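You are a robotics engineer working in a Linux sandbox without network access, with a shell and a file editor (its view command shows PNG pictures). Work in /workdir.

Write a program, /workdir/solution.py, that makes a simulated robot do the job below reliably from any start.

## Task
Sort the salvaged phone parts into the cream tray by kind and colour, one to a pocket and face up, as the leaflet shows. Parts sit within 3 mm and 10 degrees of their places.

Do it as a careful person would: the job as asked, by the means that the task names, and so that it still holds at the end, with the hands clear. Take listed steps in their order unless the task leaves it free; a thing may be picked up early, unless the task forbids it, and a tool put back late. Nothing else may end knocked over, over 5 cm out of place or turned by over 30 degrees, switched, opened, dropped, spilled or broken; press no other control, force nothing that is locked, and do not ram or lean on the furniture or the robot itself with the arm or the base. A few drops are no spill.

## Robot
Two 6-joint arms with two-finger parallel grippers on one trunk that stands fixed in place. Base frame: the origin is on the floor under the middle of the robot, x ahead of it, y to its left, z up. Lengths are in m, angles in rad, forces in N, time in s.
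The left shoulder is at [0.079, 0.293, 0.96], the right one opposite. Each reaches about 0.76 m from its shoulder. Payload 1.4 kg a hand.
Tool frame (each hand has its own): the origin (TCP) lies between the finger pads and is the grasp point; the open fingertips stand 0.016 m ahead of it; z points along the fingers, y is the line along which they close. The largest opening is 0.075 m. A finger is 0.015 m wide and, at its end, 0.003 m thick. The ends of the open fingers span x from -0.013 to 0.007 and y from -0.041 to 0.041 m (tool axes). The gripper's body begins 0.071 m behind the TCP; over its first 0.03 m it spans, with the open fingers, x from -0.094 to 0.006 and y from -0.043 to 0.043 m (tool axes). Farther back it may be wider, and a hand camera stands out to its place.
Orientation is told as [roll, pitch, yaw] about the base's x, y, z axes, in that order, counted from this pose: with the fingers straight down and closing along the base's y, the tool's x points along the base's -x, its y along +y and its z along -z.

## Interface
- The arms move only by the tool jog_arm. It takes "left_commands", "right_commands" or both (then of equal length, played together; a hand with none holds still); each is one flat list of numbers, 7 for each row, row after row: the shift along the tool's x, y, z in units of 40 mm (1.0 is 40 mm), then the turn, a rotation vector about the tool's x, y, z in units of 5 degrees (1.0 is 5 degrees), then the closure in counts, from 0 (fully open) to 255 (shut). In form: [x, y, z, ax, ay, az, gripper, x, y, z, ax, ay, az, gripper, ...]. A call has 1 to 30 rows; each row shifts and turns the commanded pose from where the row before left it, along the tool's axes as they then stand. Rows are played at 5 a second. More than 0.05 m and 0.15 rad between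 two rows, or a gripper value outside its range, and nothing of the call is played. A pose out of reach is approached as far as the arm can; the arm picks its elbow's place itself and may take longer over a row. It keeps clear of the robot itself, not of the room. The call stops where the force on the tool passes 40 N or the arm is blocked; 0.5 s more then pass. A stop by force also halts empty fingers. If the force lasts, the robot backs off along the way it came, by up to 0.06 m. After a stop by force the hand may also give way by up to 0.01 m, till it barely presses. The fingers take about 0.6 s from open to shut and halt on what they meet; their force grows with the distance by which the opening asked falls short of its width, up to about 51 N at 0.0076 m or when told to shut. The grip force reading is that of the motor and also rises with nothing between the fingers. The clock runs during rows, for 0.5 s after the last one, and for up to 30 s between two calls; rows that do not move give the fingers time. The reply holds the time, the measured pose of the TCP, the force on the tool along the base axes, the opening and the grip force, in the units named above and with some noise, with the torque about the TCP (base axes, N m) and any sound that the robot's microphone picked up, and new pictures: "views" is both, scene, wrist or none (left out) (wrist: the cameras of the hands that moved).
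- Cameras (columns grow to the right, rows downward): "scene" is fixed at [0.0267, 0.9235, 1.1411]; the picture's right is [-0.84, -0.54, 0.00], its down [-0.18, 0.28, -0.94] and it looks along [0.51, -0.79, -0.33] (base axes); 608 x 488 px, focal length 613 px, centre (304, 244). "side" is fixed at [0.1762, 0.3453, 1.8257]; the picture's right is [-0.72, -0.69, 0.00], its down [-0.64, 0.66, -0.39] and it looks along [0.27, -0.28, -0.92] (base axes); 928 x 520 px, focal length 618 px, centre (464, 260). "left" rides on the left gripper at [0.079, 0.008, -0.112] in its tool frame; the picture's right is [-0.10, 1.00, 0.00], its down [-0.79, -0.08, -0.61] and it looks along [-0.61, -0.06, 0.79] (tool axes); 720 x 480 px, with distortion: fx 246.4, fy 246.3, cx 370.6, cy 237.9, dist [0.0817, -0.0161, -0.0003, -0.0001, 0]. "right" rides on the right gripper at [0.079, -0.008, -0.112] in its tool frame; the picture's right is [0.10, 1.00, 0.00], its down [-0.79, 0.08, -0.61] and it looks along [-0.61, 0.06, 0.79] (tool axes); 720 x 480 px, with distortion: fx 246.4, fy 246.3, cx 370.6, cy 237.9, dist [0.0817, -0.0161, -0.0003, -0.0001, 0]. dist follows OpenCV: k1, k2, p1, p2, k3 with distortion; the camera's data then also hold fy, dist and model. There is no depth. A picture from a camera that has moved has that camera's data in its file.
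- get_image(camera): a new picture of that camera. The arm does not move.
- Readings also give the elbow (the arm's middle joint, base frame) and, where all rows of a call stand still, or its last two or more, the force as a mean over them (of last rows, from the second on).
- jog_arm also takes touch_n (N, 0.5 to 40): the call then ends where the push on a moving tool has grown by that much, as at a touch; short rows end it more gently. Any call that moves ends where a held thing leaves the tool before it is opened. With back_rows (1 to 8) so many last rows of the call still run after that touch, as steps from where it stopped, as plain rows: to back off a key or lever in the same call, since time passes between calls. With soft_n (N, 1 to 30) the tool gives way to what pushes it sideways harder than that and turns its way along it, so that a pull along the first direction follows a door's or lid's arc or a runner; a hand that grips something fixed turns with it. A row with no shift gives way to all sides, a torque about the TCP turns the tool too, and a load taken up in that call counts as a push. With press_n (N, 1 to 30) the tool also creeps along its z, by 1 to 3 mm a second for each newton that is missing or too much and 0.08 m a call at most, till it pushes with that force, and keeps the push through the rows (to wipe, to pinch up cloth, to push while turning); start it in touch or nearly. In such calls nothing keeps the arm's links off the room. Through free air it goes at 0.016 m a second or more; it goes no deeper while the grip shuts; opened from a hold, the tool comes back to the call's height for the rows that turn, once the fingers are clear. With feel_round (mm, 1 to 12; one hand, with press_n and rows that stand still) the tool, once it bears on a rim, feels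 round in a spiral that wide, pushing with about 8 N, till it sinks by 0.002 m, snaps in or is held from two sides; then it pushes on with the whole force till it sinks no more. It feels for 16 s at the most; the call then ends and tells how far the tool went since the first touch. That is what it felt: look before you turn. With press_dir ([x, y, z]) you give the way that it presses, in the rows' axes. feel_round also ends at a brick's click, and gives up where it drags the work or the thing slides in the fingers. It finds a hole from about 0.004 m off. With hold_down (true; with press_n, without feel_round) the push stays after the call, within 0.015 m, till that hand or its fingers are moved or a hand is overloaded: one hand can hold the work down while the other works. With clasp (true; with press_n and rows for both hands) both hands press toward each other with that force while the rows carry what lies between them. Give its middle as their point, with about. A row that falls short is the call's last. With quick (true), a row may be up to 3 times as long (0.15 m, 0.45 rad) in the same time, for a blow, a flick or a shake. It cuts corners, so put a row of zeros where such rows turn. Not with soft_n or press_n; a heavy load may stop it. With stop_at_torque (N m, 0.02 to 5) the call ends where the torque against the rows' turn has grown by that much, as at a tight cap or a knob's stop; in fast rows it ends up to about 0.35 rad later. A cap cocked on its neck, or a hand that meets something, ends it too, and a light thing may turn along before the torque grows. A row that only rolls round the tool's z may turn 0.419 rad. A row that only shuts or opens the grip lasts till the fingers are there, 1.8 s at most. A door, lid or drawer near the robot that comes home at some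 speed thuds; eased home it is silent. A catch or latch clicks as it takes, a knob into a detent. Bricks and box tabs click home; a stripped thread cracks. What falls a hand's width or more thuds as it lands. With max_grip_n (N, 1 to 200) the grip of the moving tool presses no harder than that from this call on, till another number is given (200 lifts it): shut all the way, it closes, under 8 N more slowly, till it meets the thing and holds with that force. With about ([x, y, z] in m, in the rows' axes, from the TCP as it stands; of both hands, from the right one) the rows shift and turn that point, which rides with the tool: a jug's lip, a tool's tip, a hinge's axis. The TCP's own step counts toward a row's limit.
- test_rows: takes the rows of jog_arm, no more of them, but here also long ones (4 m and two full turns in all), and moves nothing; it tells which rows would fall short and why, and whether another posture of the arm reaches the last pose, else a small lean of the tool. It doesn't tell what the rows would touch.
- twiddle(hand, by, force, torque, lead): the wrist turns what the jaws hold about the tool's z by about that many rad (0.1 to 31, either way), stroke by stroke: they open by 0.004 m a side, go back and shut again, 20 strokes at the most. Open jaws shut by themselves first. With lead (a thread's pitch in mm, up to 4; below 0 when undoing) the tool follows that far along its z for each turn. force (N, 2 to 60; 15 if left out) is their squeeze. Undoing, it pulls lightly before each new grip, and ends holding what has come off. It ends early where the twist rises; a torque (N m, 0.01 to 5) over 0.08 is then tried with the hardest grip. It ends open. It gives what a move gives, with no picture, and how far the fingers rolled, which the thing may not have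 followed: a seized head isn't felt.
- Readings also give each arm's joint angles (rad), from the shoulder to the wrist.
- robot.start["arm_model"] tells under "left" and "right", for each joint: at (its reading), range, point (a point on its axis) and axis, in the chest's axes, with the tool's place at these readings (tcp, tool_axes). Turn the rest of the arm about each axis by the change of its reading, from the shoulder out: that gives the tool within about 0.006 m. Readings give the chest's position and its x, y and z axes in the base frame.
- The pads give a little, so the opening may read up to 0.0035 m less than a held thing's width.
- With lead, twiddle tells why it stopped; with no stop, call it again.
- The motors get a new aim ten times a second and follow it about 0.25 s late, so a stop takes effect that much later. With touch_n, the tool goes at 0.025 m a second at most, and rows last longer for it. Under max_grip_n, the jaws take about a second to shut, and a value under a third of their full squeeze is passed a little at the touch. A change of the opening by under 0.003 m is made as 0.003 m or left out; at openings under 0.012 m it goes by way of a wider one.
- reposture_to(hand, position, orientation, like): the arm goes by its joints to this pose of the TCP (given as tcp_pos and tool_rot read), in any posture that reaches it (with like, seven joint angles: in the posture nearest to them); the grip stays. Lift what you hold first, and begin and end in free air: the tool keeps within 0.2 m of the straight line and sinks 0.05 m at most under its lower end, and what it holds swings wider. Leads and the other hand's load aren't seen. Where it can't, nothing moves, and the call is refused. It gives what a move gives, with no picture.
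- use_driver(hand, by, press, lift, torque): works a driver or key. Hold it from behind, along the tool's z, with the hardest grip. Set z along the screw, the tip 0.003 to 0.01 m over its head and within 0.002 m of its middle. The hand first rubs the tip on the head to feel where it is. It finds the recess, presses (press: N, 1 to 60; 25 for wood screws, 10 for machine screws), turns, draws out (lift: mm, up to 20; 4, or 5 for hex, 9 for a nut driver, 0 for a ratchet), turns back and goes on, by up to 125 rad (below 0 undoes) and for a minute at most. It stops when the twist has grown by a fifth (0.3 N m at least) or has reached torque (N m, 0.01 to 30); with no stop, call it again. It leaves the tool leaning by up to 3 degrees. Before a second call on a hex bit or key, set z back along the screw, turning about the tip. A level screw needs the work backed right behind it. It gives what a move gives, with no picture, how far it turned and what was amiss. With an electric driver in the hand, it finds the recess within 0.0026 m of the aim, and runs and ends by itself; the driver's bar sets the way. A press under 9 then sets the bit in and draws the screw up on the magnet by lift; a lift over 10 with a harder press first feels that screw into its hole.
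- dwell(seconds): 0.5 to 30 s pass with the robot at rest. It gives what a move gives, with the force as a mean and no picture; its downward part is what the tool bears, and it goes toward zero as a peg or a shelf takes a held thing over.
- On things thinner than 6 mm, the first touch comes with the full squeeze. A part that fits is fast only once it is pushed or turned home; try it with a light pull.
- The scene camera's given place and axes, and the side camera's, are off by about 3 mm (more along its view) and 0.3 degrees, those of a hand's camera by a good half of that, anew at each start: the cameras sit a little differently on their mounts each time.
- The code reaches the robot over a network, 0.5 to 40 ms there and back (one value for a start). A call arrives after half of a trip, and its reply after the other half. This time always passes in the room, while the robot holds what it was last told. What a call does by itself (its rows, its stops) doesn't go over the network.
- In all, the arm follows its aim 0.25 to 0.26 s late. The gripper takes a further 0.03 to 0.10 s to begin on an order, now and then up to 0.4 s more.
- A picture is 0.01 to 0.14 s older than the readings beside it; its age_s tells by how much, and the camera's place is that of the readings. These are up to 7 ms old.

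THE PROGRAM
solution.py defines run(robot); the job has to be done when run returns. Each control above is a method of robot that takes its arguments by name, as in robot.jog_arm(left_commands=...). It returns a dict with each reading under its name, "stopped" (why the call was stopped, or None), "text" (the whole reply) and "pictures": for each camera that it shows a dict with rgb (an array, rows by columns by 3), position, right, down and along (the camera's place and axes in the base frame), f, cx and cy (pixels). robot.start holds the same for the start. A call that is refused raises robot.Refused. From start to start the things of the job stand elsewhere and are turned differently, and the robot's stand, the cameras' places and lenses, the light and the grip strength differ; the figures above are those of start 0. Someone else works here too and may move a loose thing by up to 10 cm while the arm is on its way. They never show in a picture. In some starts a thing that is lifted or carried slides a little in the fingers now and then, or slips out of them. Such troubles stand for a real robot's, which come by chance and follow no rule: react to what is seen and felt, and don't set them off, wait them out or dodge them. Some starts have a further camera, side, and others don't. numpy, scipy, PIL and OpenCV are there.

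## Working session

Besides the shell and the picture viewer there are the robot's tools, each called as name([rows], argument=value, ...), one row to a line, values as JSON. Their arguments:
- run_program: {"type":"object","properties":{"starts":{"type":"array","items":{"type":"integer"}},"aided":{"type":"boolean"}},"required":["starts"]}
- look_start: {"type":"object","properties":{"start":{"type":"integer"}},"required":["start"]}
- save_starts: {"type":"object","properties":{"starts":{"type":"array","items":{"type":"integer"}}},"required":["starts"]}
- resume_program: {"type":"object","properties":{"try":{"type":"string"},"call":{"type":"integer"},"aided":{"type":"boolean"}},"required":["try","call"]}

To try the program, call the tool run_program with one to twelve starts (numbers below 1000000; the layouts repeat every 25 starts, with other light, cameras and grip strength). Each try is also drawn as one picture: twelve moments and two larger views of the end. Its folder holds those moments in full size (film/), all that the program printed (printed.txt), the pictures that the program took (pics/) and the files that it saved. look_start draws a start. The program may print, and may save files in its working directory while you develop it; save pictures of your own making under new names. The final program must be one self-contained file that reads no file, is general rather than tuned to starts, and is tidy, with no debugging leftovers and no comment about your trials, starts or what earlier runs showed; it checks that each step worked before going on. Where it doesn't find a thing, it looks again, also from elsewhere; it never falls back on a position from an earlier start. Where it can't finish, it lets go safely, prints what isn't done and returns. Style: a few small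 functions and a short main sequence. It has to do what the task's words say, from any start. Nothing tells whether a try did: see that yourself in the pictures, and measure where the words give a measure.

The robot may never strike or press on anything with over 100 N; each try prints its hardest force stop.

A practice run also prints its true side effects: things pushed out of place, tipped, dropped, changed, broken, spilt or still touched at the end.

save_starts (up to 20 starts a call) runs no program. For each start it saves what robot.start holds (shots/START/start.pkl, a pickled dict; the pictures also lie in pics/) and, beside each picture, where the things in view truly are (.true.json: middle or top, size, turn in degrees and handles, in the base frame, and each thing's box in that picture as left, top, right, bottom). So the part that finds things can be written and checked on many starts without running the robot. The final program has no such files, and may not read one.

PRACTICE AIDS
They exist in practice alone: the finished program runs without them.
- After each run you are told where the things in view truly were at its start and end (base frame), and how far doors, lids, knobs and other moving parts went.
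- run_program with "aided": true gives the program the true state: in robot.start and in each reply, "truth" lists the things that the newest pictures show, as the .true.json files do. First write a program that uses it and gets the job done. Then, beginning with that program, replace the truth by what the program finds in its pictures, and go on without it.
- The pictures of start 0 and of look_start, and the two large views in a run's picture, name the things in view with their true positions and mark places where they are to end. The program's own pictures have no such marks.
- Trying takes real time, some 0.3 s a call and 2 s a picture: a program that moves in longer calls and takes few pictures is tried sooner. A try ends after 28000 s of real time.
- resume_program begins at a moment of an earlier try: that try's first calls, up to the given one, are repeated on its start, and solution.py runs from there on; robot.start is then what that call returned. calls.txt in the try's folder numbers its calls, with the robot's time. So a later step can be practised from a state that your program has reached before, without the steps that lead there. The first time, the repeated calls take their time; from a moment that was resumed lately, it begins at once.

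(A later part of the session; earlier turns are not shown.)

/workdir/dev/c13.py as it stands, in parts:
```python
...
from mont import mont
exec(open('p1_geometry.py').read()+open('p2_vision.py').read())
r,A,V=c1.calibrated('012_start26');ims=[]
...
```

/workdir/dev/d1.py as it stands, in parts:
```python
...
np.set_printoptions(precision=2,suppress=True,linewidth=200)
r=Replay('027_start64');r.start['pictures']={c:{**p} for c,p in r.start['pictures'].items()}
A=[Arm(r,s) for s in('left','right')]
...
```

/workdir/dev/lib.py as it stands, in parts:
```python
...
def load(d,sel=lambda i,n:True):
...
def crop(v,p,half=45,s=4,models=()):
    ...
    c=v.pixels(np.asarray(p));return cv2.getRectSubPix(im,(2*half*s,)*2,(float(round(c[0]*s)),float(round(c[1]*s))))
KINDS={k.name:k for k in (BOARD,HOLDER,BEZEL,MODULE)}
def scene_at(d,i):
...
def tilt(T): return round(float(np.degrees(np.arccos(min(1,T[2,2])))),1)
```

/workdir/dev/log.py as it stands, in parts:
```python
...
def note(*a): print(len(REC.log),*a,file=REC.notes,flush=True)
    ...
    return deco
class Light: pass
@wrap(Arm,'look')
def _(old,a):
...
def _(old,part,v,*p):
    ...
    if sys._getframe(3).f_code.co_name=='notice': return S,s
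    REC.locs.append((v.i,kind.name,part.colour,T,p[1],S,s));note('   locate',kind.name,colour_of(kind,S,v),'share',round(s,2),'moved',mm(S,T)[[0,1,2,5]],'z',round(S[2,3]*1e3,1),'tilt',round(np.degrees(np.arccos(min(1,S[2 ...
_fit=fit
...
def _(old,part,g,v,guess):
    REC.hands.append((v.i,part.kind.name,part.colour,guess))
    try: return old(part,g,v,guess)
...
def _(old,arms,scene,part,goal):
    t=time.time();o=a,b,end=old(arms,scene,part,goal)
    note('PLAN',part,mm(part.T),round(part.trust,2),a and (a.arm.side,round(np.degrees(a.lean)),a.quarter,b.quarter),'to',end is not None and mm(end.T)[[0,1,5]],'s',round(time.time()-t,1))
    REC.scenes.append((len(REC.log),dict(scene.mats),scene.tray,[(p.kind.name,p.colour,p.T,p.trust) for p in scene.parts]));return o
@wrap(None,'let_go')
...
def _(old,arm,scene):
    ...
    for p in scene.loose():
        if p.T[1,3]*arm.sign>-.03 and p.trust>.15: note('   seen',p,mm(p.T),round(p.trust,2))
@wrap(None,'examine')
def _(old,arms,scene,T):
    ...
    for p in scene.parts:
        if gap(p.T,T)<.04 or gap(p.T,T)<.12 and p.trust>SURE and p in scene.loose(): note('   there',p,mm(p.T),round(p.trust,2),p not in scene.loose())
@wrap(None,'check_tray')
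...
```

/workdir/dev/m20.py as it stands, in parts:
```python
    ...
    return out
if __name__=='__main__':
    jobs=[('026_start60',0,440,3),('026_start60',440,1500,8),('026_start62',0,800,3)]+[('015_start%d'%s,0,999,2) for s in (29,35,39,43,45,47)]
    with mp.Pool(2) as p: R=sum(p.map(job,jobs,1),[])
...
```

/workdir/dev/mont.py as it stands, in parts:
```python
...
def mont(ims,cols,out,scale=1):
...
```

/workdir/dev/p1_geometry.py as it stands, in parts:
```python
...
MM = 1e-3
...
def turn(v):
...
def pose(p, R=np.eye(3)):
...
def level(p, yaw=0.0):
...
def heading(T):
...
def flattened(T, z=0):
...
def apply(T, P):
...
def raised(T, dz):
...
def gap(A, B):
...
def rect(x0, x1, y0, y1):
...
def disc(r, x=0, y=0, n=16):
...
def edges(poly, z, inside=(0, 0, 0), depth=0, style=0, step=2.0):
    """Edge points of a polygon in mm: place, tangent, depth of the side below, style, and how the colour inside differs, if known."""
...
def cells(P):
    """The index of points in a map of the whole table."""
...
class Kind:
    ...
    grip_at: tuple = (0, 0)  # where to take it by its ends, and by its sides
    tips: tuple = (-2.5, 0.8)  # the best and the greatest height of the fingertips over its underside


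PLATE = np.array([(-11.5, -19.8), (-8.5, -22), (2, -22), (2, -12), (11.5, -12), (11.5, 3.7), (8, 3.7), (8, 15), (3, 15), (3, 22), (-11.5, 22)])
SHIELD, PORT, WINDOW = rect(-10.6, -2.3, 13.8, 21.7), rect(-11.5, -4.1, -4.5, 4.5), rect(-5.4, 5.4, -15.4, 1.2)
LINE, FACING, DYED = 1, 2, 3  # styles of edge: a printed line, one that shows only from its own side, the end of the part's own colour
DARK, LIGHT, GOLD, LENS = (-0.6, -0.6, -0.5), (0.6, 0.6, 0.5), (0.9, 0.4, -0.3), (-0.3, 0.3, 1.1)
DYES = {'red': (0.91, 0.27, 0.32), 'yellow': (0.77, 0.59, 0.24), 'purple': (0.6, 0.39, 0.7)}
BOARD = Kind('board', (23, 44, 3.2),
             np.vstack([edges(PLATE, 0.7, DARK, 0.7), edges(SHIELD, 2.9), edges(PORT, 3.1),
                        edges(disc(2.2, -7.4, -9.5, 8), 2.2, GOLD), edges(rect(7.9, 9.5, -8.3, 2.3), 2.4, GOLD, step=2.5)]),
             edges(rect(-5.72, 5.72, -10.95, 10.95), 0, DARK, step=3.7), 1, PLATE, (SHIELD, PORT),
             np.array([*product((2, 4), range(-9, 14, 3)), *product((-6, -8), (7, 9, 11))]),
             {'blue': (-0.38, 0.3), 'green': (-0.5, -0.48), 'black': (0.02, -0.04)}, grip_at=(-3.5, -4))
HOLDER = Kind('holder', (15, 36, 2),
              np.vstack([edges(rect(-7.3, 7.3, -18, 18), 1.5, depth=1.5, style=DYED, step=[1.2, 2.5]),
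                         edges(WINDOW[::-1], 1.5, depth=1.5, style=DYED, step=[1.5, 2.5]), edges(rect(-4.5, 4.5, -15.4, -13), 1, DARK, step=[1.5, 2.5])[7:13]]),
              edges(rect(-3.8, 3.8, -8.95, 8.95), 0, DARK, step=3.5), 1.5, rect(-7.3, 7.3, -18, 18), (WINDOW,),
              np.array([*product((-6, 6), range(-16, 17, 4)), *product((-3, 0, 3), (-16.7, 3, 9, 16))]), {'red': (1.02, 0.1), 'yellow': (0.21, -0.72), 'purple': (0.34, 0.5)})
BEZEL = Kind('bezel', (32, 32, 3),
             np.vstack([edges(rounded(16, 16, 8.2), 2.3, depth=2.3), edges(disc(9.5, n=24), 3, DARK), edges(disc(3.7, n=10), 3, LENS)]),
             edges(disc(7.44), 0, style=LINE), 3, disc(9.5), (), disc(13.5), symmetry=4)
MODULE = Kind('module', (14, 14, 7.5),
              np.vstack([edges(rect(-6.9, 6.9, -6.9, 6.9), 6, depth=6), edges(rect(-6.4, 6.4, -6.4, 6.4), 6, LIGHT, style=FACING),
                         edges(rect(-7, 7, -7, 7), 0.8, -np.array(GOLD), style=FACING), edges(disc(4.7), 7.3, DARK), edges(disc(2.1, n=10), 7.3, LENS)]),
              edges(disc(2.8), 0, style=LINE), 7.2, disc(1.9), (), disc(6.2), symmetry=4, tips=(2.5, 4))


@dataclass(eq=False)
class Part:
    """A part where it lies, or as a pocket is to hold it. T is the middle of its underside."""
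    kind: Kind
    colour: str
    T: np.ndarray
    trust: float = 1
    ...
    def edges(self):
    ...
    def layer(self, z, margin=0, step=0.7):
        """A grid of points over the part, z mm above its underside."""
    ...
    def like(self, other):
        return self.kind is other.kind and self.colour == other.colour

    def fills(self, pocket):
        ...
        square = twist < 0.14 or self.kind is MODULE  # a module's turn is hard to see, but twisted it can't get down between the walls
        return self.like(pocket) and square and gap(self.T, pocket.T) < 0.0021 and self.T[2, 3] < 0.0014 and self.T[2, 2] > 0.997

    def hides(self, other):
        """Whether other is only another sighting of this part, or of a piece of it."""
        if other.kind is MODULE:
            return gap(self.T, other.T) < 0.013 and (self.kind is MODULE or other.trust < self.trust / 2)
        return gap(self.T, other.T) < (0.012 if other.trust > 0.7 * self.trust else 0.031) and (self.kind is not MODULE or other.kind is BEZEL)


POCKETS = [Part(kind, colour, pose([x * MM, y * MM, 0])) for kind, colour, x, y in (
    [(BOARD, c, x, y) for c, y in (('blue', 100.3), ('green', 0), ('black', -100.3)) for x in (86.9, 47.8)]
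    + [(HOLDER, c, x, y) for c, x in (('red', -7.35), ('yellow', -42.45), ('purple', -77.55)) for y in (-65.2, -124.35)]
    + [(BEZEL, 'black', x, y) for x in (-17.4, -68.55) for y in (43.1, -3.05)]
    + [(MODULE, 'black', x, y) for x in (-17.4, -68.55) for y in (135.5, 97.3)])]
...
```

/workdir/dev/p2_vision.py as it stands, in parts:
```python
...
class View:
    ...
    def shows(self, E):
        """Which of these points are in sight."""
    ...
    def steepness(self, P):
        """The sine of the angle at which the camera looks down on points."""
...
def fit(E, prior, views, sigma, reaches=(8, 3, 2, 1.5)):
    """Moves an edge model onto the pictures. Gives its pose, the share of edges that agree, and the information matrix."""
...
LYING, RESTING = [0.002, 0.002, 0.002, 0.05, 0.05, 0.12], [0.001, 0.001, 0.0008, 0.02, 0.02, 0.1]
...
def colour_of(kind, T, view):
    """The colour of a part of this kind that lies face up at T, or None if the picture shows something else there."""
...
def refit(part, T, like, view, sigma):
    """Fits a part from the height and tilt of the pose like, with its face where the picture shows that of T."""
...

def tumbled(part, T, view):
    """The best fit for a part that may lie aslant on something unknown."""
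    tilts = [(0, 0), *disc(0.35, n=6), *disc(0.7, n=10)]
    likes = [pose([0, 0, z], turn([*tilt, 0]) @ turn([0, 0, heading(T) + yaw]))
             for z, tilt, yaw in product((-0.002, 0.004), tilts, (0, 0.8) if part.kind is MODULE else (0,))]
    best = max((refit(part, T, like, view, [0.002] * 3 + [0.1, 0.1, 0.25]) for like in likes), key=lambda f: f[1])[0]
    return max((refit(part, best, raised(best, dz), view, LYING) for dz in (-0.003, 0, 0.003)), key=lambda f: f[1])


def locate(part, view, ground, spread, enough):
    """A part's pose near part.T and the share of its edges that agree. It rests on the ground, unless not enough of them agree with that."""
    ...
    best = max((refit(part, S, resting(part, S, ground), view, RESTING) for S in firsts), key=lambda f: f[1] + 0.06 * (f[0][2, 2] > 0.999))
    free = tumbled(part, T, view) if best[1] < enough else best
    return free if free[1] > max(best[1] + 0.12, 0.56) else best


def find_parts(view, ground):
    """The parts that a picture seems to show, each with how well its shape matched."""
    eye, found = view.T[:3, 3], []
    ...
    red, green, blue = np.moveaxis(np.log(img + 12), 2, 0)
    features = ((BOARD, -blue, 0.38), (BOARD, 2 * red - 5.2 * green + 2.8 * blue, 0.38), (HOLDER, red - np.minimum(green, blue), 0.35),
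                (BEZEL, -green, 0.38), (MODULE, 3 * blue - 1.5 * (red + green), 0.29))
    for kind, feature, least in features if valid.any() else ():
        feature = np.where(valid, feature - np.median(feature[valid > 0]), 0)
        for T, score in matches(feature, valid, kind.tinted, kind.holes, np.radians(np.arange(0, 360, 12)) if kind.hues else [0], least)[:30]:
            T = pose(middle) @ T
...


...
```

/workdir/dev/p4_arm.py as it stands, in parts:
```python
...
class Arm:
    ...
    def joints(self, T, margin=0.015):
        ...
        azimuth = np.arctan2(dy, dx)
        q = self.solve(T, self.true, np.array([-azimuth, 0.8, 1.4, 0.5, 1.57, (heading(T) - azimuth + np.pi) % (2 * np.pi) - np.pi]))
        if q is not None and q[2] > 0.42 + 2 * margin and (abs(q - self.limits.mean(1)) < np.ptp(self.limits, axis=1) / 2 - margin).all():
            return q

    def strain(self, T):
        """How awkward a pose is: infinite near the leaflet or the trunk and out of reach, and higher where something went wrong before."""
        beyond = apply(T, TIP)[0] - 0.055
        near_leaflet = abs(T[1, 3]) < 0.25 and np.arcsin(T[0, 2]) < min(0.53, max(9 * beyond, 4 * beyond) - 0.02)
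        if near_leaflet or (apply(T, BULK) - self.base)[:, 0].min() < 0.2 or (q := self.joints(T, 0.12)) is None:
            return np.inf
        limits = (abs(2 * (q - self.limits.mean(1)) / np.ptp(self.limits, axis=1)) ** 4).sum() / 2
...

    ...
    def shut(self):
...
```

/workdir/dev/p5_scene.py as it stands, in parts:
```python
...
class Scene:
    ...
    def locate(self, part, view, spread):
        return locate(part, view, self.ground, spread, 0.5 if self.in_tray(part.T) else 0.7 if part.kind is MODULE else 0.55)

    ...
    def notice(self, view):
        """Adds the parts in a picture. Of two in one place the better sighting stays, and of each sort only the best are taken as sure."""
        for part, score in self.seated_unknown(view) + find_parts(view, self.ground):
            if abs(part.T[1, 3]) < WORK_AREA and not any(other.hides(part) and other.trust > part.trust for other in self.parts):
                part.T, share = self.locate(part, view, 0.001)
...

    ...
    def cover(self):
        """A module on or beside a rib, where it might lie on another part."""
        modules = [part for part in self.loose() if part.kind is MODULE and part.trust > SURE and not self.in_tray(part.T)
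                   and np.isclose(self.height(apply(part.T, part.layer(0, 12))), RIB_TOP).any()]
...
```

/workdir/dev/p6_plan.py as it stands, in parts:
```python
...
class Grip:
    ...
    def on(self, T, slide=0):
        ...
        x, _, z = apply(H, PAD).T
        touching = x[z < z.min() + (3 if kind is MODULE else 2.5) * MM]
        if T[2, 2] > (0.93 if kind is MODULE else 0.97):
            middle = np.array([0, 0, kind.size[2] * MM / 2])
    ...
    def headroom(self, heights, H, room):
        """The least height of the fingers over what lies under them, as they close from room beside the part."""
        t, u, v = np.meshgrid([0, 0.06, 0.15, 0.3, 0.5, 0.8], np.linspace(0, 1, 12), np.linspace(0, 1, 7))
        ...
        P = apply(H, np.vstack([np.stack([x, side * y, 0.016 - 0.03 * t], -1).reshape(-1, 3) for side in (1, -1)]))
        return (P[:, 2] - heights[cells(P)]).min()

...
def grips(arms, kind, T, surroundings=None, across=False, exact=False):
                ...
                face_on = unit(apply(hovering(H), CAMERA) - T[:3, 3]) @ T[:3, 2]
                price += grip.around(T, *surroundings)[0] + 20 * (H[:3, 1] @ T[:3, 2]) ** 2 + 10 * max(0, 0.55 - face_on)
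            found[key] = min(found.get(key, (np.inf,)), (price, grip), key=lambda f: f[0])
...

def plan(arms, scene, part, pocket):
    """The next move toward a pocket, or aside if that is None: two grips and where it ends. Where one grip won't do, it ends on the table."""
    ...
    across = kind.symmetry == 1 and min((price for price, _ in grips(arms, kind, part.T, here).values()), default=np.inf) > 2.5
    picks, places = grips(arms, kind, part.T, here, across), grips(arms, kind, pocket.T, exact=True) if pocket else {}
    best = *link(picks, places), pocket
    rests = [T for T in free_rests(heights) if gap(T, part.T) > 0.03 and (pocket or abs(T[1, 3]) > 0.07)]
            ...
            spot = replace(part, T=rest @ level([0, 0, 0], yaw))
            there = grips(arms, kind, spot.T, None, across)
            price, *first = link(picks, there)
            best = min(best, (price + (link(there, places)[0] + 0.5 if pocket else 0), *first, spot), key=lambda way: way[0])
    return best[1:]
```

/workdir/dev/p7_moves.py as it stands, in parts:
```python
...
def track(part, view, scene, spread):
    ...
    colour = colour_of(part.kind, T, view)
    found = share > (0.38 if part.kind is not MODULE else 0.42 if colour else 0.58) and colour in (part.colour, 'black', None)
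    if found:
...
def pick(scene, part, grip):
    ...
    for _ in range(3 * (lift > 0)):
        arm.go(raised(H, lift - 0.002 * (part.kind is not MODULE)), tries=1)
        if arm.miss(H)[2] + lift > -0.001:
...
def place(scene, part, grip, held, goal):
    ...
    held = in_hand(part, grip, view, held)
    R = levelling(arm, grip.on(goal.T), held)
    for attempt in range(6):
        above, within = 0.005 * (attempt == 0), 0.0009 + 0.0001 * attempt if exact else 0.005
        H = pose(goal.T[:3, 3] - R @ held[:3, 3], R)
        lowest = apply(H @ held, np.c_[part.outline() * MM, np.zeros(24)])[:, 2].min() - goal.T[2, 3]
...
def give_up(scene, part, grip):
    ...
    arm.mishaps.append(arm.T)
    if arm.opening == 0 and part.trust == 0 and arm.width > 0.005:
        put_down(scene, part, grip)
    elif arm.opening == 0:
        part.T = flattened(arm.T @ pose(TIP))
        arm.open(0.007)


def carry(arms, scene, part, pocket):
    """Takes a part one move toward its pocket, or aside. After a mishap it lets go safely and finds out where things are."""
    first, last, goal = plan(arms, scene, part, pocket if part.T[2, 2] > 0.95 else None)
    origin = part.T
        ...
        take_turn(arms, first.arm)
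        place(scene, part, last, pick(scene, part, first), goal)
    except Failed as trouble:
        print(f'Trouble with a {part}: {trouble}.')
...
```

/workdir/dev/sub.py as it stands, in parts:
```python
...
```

View /workdir/dev/m1.png

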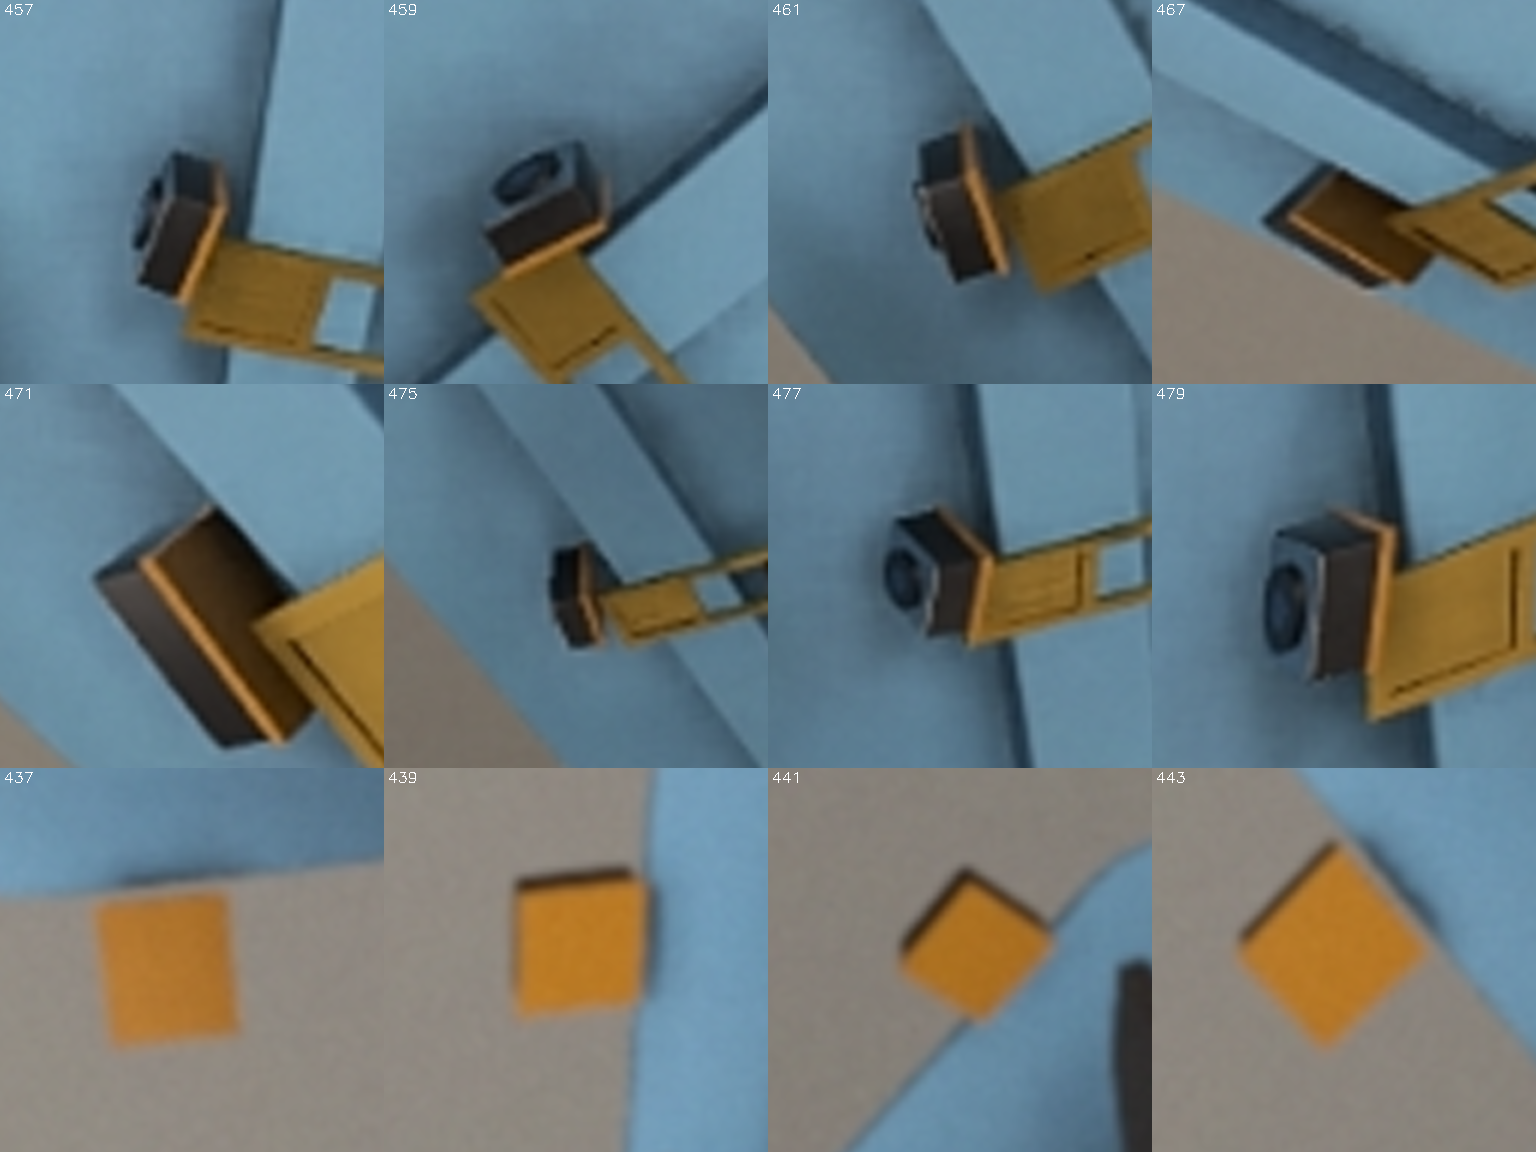

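```bash
cd /workdir/dev; cat > e.py <<'EOF'
from sub import sub
sub('p1_geometry.py',
'''over its underside

''','''over its underside
    turned: 'Kind' = None  # for a tumbled part, what it is after a quarter turn toward face up

    @property
    def tall(self):
        return self.size[2] > 5

''',
'''DARK, LIGHT, GOLD, LENS = (-0.6, -0.6, -0.5), (0.6, 0.6, 0.5), (0.9, 0.4, -0.3), (-0.3, 0.3, 1.1)''',
'''DARK, LIGHT, GOLD, LENS, ORANGE = (-0.6, -0.6, -0.5), (0.6, 0.6, 0.5), (0.9, 0.4, -0.3), (-0.3, 0.3, 1.1), (0.75, 0, -0.75)''',
'''symmetry=4, tips=(2.5, 4))
''','''symmetry=4, tips=(2.5, 4))
RIM_OF_BACK, BACK = rect(2.8, 3.9, -7, 7), rect(-7, 7, -7, 7)
ON_ITS_SIDE = Kind('module', (7.5, 14, 14),
                   np.vstack([edges(rect(-2.25, 3.75, -6.9, 6.9), 14, depth=14, step=[1, 2]), edges(RIM_OF_BACK, 14, ORANGE, step=1)]),
                   None, 14, RIM_OF_BACK, (), disc(1) * [1.2, 5], {'black': (0.04, 0)}, grip_at=(-2, 0), tips=(2, 6), turned=MODULE)
FACE_DOWN = Kind('module', (14, 14, 7.5),
                 np.vstack([edges(BACK, 7.5, ORANGE), edges(BACK * 0.98, 7.5, DARK, 6, FACING)]),
                 None, 7.5, BACK, (), disc(5), {'black': (0.42, -1.1)}, symmetry=4, tips=(2, 3.5), turned=ON_ITS_SIDE)
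''',
'''        return self.kind.name if self.kind.symmetry > 1 else f'{self.colour} {self.kind.name}\'''',
'''        return f'{self.colour} {self.kind.name}' if self.kind in (BOARD, HOLDER) else self.kind.name''',
'''return self.kind is other.kind and self.colour == other.colour''','''return self.kind.name == other.kind.name and self.colour == other.colour''',
'''        return self.like(pocket) and square and gap(self.T, pocket.T) < 0.0021 and self.T[2, 3] < 0.0014 and self.T[2, 2] > 0.997
''','''        face_up = self.T[2, 2] > 0.997 and not self.kind.turned
        return self.like(pocket) and face_up and square and gap(self.T, pocket.T) < 0.0021 and self.T[2, 3] < 0.0014
''',
'''        if other.kind is MODULE:
            return gap(self.T, other.T) < 0.013 and (self.kind is MODULE or other.trust < self.trust / 2)
''','''        if other.kind.tall:
            return gap(self.T, other.T) < 0.013 and (self.kind.tall or other.trust < self.trust / 2)
''','(self.kind is not MODULE or other.kind is BEZEL)','(not self.kind.tall or other.kind is BEZEL)')
sub('p2_vision.py',
'''def tumbled(part, T, view):
    """The best fit for a part that may lie aslant on something unknown."""''','''def aslant(part, T, view, ground):
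    """The best fit for a part that may lie on something unknown. A module is too small to show its distance: tipped, it is taken to touch the ground."""''',
'''(0, 0.8) if part.kind is MODULE else (0,))]''','''(0, 0.8) if part.kind.tall else (0,))]''',
'''    return max((refit(part, best, raised(best, dz), view, LYING) for dz in (-0.003, 0, 0.003)), key=lambda f: f[1])
''','''    best, share = max((refit(part, best, raised(best, dz), view, LYING) for dz in (-0.003, 0, 0.003)), key=lambda f: f[1])
    if part.kind.tall and best[2, 2] < 0.94:
        underside = apply(best, part.layer(0))
        best = refit(part, best, raised(best, ground[cells(underside)].min() - underside[:, 2].min()), view, RESTING)[0]
    return best, share
''',
'free = tumbled(part, T, view) if','free = aslant(part, T, view, ground) if',
'''def find_parts(view, ground):
    """The parts that a picture seems to show, each with how well its shape matched."""''','''def find_parts(view, ground, tumbled):
    """The parts that a picture seems to show, tumbled modules too if asked, each with how well its shape matched."""''',
'''    features = ((BOARD, -blue, 0.38), (BOARD, 2 * red - 5.2 * green + 2.8 * blue, 0.38), (HOLDER, red - np.minimum(green, blue), 0.35),
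                (BEZEL, -green, 0.38), (MODULE, 3 * blue - 1.5 * (red + green), 0.29))
''','''    features = [(BOARD, -blue, 0.38), (BOARD, 2 * red - 5.2 * green + 2.8 * blue, 0.38), (HOLDER, red - np.minimum(green, blue), 0.35),
                (BEZEL, -green, 0.38), (MODULE, 3 * blue - 1.5 * (red + green), 0.29)]
    features += [(ON_ITS_SIDE, 2 * red - 1.2 * blue, 0.3), (FACE_DOWN, red - blue, 0.5)] * tumbled
''',
'np.radians(np.arange(0, 360, 12)) if kind.hues else [0], least)[:30]:','np.radians(np.arange(0, 360 / kind.symmetry, 12)) if kind.hues else [0], least)[:30]:')
sub('p4_arm.py',
'''        q = self.solve(T, self.true, np.array([-azimuth, 0.8, 1.4, 0.5, 1.57, (heading(T) - azimuth + np.pi) % (2 * np.pi) - np.pi]))
''','''        roll = (heading(T) - azimuth + np.pi) % (2 * np.pi) - np.pi
        q = self.solve(T, self.true, np.array([-azimuth * self.sign, 0.8, 1.4, 0.5, 1.57, roll * self.sign]))
''',
'''"""How awkward a pose is: infinite near the leaflet or the trunk and out of reach, and higher where something went wrong before."""''',
'''"""How awkward a pose is: infinite near the leaflet, table or trunk and out of reach, and higher where something went wrong before."""''',
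'''        if near_leaflet or (apply(T, BULK) - self.base)[:, 0].min() < 0.2 or (q := self.joints(T, 0.12)) is None:
''','''        near_table, near_trunk = not -0.78 < T[2, 0] < 0.5, (apply(T, BULK) - self.base)[:, 0].min() < 0.2
        if near_leaflet or near_table or near_trunk or (q := self.joints(T, 0.12)) is None:
''')
sub('p5_scene.py',
'0.7 if part.kind is MODULE else 0.55)','0.7 if part.kind.tall else 0.55)',
'''        for part, score in self.seated_unknown(view) + find_parts(view, self.ground):
''','''        module_lost = self.surveys > 0 and self.count(POCKETS[-1]) < 4
        for part, score in self.seated_unknown(view) + find_parts(view, self.ground, module_lost):
''',
'if part.kind is MODULE and part.trust > SURE and not','if part.kind.tall and part.trust > SURE and not')
sub('p6_plan.py',
'(3 if kind is MODULE else 2.5)','(3 if kind.tall else 2.5)','(0.93 if kind is MODULE else 0.97)','(0.93 if kind.tall else 0.97)',
'''"""The least height of the fingers over what lies under them, as they close from room beside the part."""''',
'''"""The least height of the camera and the fingers over what lies under them, as these close from room beside the part."""''',
'''        return (P[:, 2] - heights[cells(P)]).min()''','''        P = np.vstack([P, apply(H, CAMERA) + np.c_[disc(0.02), np.full(16, -0.016)]])
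        return (P[:, 2] - heights[cells(P)]).min()''',
'''+ 20 * (H[:3, 1] @ T[:3, 2]) ** 2 + 10''','''+ 20 * (H[:3, 1] @ T[:3, 2]) ** 2 + 12 * H[2, 1] ** 2 + 10''',
'''def plan(arms, scene, part, pocket):''','''def turning_over(arms, part, heights):
    """For a tumbled module, taken with the greatest lean: the grip with the least lean, and the module as that sets it down."""
    ways = [(Grip(arm, part.kind.turned, LEANS[0], 0), rest @ level([0, 0, 0], yaw))
            for arm, rest, yaw in product(arms, free_rests(heights)[:10], np.radians(range(-90, 91, 30)))]
    prices = [grip.arm.strain(grip.on(T)) + grip.arm.strain(hovering(grip.on(T))) + gap(T, part.T) + grip.arm.parked for grip, T in ways]
    if min(prices, default=np.inf) == np.inf:
        return {}, None
    grip, T = ways[np.argmin(prices)]
    return {(grip.arm, LEANS[-1], 0): (0, grip)}, Part(grip.kind, part.colour, T)


def plan(arms, scene, part, pocket):''',
'''    picks, places = grips(arms, kind, part.T, here, across), grips(arms, kind, pocket.T, exact=True) if pocket else {}
    best =''','''    picks, places = grips(arms, kind, part.T, here, across), {}
    if pocket:
        places, pocket = turning_over(arms, part, heights) if kind.turned else (grips(arms, kind, pocket.T, exact=True), pocket)
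    best =''',
'''            there = grips(arms, kind, spot.T, None, across)
            price, *first = link(picks, there)
''','''            there = grips(arms, kind, spot.T, (heights, scene.rooms(spot.T)) if kind.turned else None, across)
            price, *first = link(picks, there)
''')
sub('p7_moves.py',
'(0.38 if part.kind is not MODULE else 0.42 if colour else 0.58)','(0.38 if not part.kind.tall else 0.42 if colour else 0.58)',
'0.002 * (part.kind is not MODULE)','0.002 * (not part.kind.tall)',
'''    R = levelling(arm, grip.on(goal.T), held)
''','''    R = levelling(arm, grip.on(goal.T), held)
    if R[:, 2] @ arm.T[:3, 2] < 0.995:
        need(travel(arm, pose(goal.T[:3, 3] - R @ held[:3, 3], R)), 'it did not get there')
''',
'''    if arm.opening == 0 and part.trust == 0 and arm.width > 0.005:
        put_down(scene, part, grip)
    elif arm.opening == 0:
        part.T = flattened(arm.T @ pose(TIP))
        arm.open(0.007)
''','''    if arm.opening == 0:
        arm.shut()
        if part.trust == 0 and arm.width > 0.005:
            put_down(scene, part, grip)
        else:
            part.T = flattened(arm.T @ pose(TIP))
            arm.open(0.007)
''',
'''        place(scene, part, last, pick(scene, part, first), goal)
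''','''        held = pick(scene, part, first)
        if goal.kind is not part.kind:
            new_underside = pose(np.multiply(part.kind.size, [0.5, 0, 0.5]) * MM, turn([0, -np.pi / 2, 0]))
            held, part.kind = held @ level([0, 0, 0], first.quarter * np.pi / 2) @ new_underside, goal.kind
        place(scene, part, last, held, goal)
''')
sub('lib.py',"KINDS={k.name:k for k in (BOARD,HOLDER,BEZEL,MODULE)}","KINDS={k.name:k for k in (BOARD,HOLDER,BEZEL,MODULE)};KINDS.update(side=ON_ITS_SIDE,down=FACE_DOWN)\ndef kn(k): return next(n for n in KINDS if KINDS[n] is k)")
sub('log.py',"class Light: pass","class Light: pass\ndef kn(k): return 'side' if k is ON_ITS_SIDE else 'down' if k is FACE_DOWN else k.name",
"REC.locs.append((v.i,kind.name,","REC.locs.append((v.i,kn(kind),","note('   locate',kind.name,","note('   locate',kn(kind),","REC.hands.append((v.i,part.kind.name,","REC.hands.append((v.i,kn(part.kind),",
"[(p.kind.name,p.colour,p.T,p.trust)","[(kn(p.kind),p.colour,p.T,p.trust)","note('PLAN',part,","note('PLAN',kn(part.kind) if part.kind.turned else part,",
"note('   there',p,","note('   there',kn(p.kind) if p.kind.turned else p,","note('   seen',p,","note('   seen',kn(p.kind) if p.kind.turned else p,")
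EOF
python e.py; cat > m23.py <<'EOF'
from lib import *
import multiprocessing as mp
def job(a):
    d,lo,hi,step=a;out=[]
    for v in load(d,lambda i,n:lo<=i<=hi)[::step]:
        if v.T[2,3]>.25: continue
        sc=scene_at(d,max(v.i,90));t=time.time()
        for part,score in find_parts(v,sc.ground,True):
            if part.kind.turned and abs(part.T[1,3])<.5:
                s0=part.trust/score;part.T,share=sc.locate(part,v,.001)
                out.append((d,v.i,kn(part.kind),part.T,share,score,colour_of(part.kind,part.T,v),s0,crop(v,apply(part.T,np.array([0,0,.006])),24,4,[(part.edges,part.T,(0,255,0))])))
    return out
if __name__=='__main__':
    jobs=[('027_start64',455,545,1),('026_start60',436,480,1),('027_start64',950,1000,2)]
    with mp.Pool(2) as p: R=sum(p.map(job,jobs,1),[])
    pickle.dump(R,open('mods2.pkl','wb'));print(len(R))
    R=sorted([r for r in R if r[6]],key=lambda r:-r[4]*max(r[4],r[5]));ims=[]
    for r in R[:48]:
        im=r[-1];cv2.putText(im,'%d %s %d %d t%d'%(r[1],r[2],r[4]*100,r[5]*100,tilt(r[3])),(2,12),0,.45,(0,255,255));cv2.putText(im,'%d %d %d y%d'%(*r[3][:3,3]*1e3,np.degrees(heading(r[3]))),(2,186),0,.45,(0,255,255));ims.append(im)
    mont(ims,8,'m1.png')
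EOF
rm m1.png; time OMP_NUM_THREADS=1 python m23.py
```

```text
216
real	2m31.370s
user	4m40.920s
sys	0m5.437s
```

View /workdir/dev/m1.png

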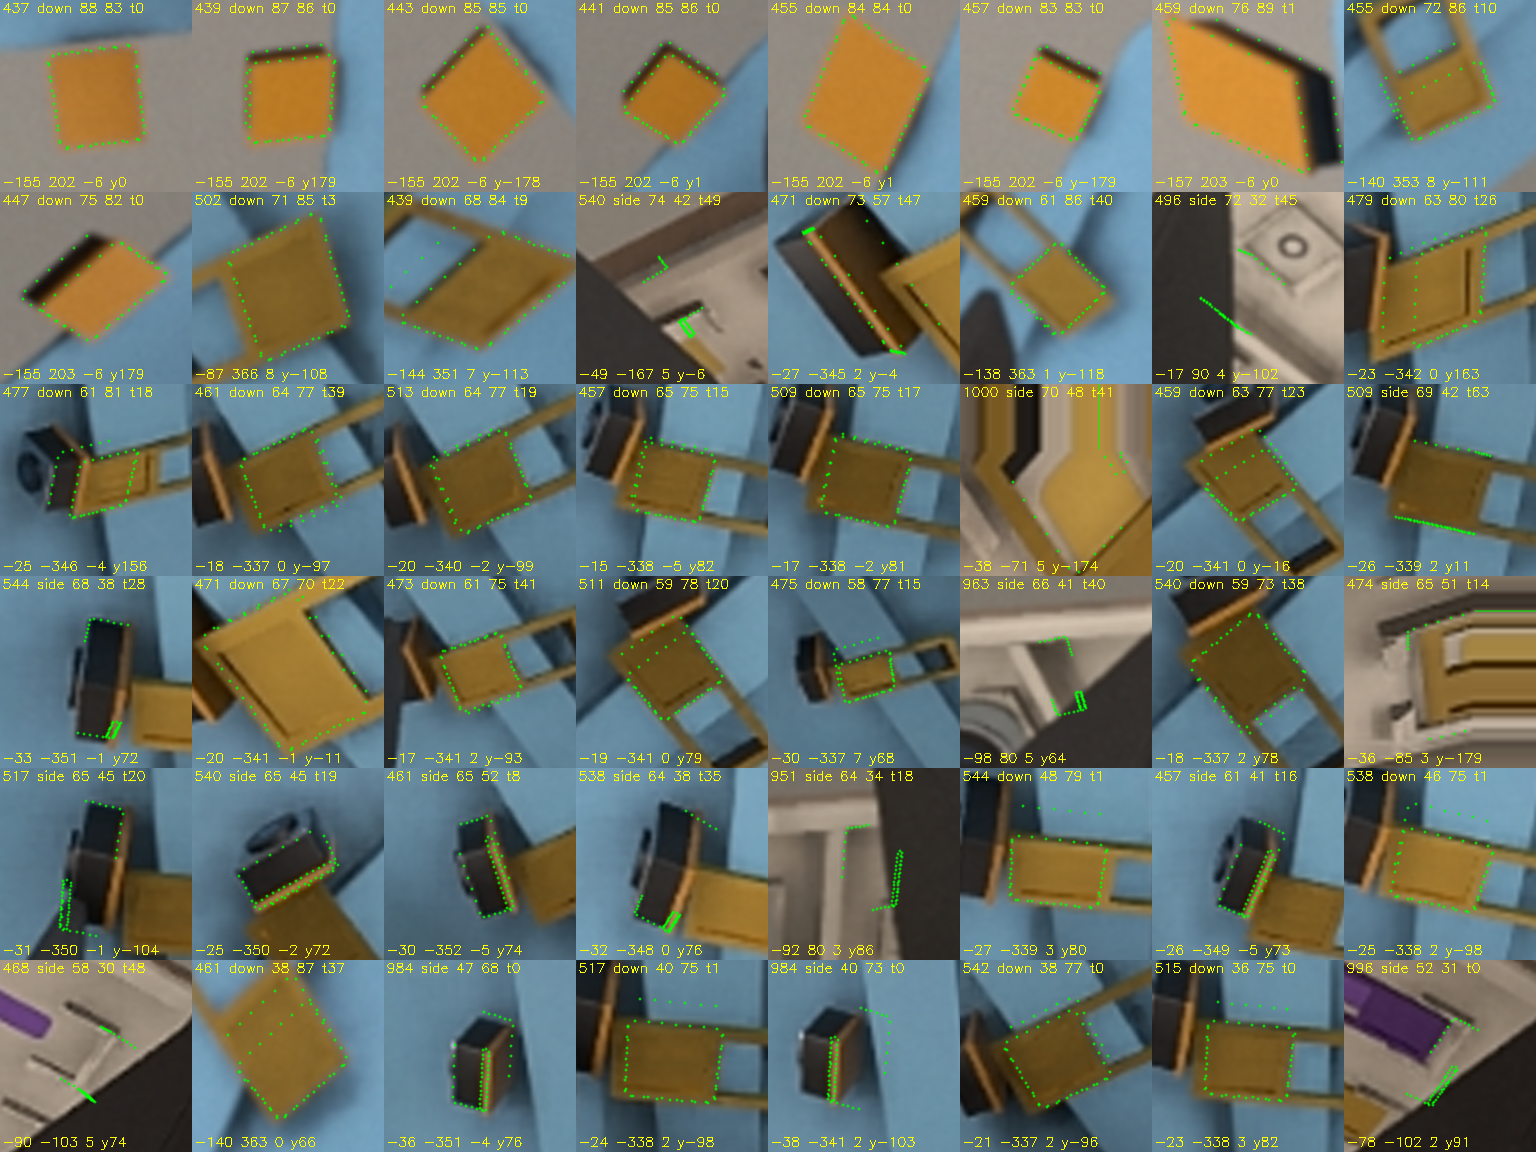

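```bash
cd /workdir/dev; cat > m24.py <<'EOF'
from lib import *
p=np.array([-.037,-.351,.003]);d='027_start64'
V=[v for v in load(d,lambda i,n:950<=i<=1120) if v.side=='right' and v.shows(p+np.c_[disc(.012),np.zeros(16)]).all() and v.steepness(p)>.45]
ims=[]
for v in V[:12]:
    T0=level([-.037,-.351,-.004],np.radians(76))
    T,s,_=fit(ON_ITS_SIDE.edges,T0,[v],[.003,.003,.002,.02,.02,.1],(9,5,3,2,1.5))
    im=crop(v,p,32,6,[(ON_ITS_SIDE.edges,T,(0,255,0))]);cv2.putText(im,'%d %.2f %s t%d'%(v.i,s,T[:3,3]*1e3,tilt(T)),(3,14),0,.5,(255,255,255));ims.append(im)
mont(ims,4,'m1.png')
EOF
rm m1.png; python m24.py
```

```text
(no output)
```

View /workdir/dev/m1.png

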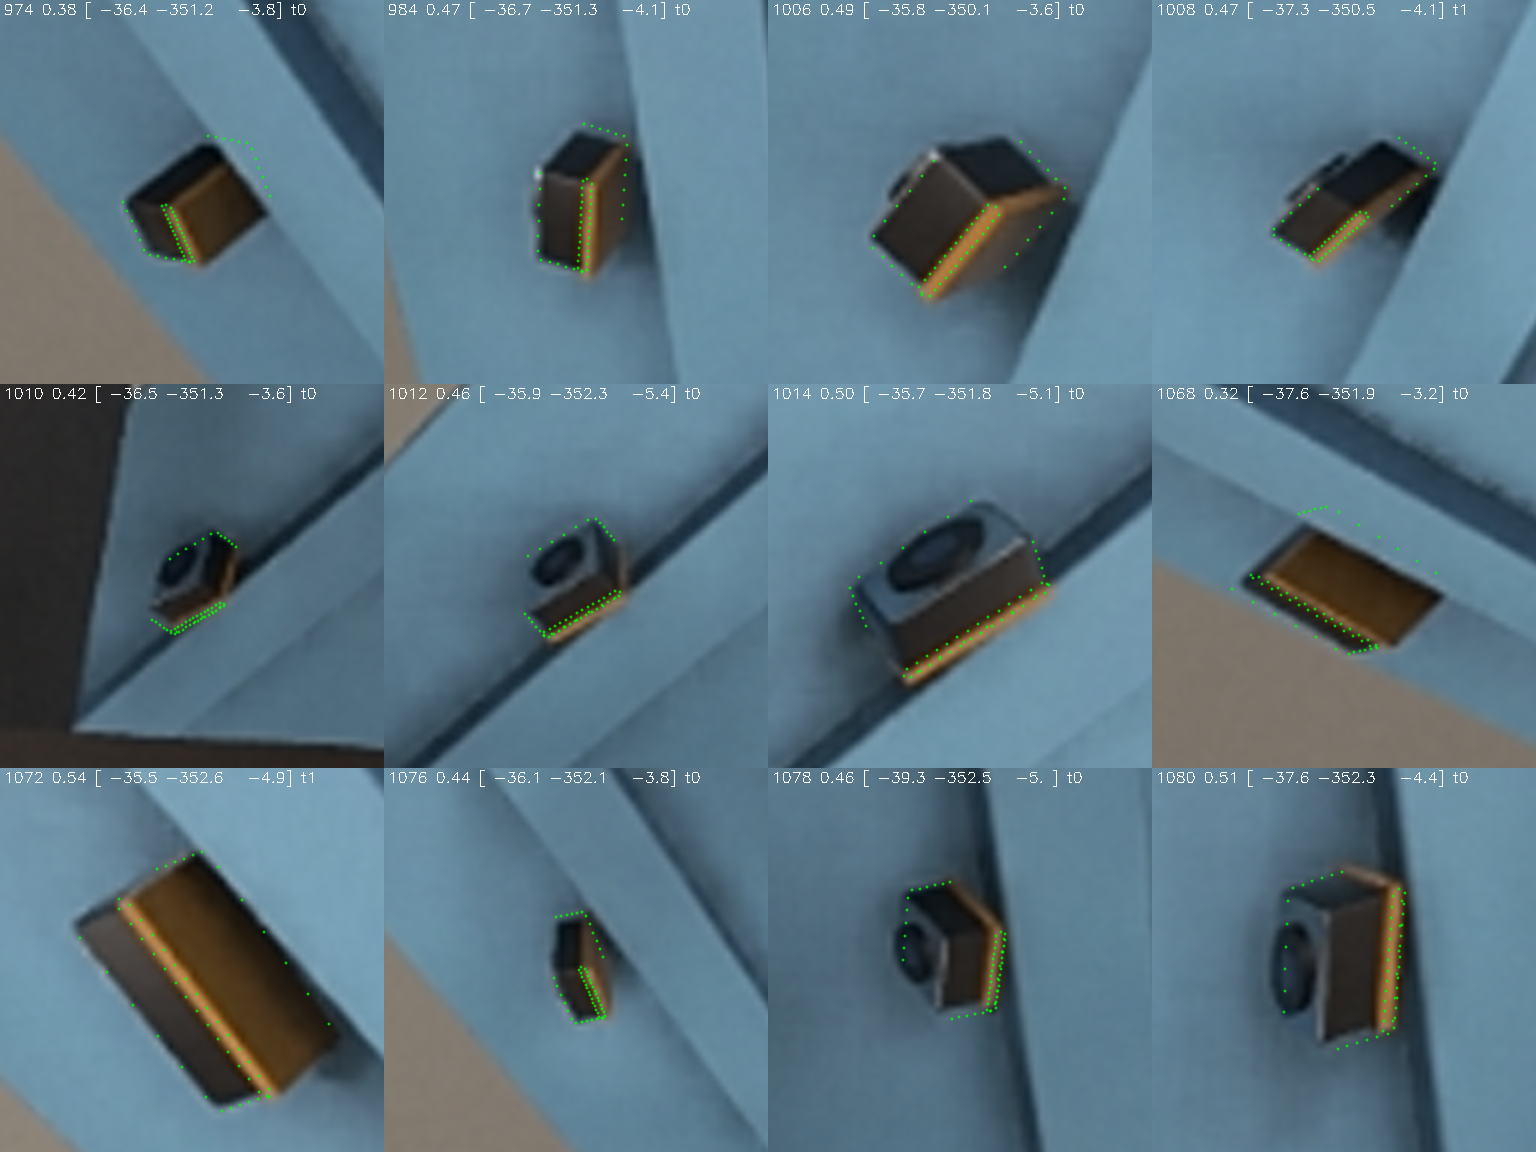

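```bash
cd /workdir/dev; cat > m25.py <<'EOF'
from lib import *
p=np.array([-.037,-.351,.003]);d='027_start64'
V=[v for v in load(d,lambda i,n:950<=i<=1120) if v.side=='right' and v.shows(p+np.c_[disc(.012),np.zeros(16)]).all() and v.steepness(p)>.45][:14]
def model(h=6.5,f=-2.2,b=2.8,e=3.8,P=7):
    up=pose([0,0,.007],turn([0,np.pi/2,0]))   # x of the polygon -> down
    return np.vstack([edges(rect(f,b,-h,h),7+h,depth=2*h,step=[1.5,2])[[0,1,2,9,10,11,12,13,14,15,16,17]],edges(rect(b,e,-P,P),14,ORANGE,step=2)[[1,2,3,4,5,6,7,9,10,11,12,13,14,15]],
       np.array([[x*MM,s*y*MM,z*MM,0,0,1,0,0,0,0,0] for x,y in((f,h),(e,P)) for s in(1,-1) for z in (2,4.5,7,9.5,12)])])
def ev(**k):
    E=model(**k);return [fit(E,level([-.037,-.351,-.004],np.radians(76)),[v],[.003,.003,.002,.02,.02,.1],(9,5,3,2,1.5)) for v in V]
k=dict(h=6.5,f=-2.2,b=2.8,e=3.8,P=7)
sc=lambda k:np.mean([f[1] for f in ev(**k)])
print(len(model()),sc(k))
for n in k:
    print(n,[(round(k[n]+dd,1),round(sc({**k,n:k[n]+dd}),2)) for dd in(-.4,-.2,.2,.4) if n!='P' or dd>=0])
ims=[]
for v,(T,s,_) in zip(V[:12],ev(**k)):
    im=crop(v,p,32,6,[(model(**k),T,(0,255,0))]);cv2.putText(im,'%d %.2f %s t%d'%(v.i,s,T[:3,3]*1e3,tilt(T)),(3,14),0,.5,(255,255,255));ims.append(im)
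mont(ims,4,'m1.png')
EOF
rm m1.png; python m25.py
```

```text
46 0.5510363432532771
h [(6.1, np.float64(0.5)), (6.3, np.float64(0.53)), (6.7, np.float64(0.53)), (6.9, np.float64(0.51))]
f [(-2.6, np.float64(0.54)), (-2.4, np.float64(0.54)), (-2.0, np.float64(0.56)), (-1.8, np.float64(0.55))]
b [(2.4, np.float64(0.54)), (2.6, np.float64(0.55)), (3.0, np.float64(0.55)), (3.2, np.float64(0.54))]
e [(3.4, np.float64(0.57)), (3.6, np.float64(0.56)), (4.0, np.float64(0.56)), (4.2, np.float64(0.58))]
P [(7.2, np.float64(0.55)), (7.4, np.float64(0.55))]
```

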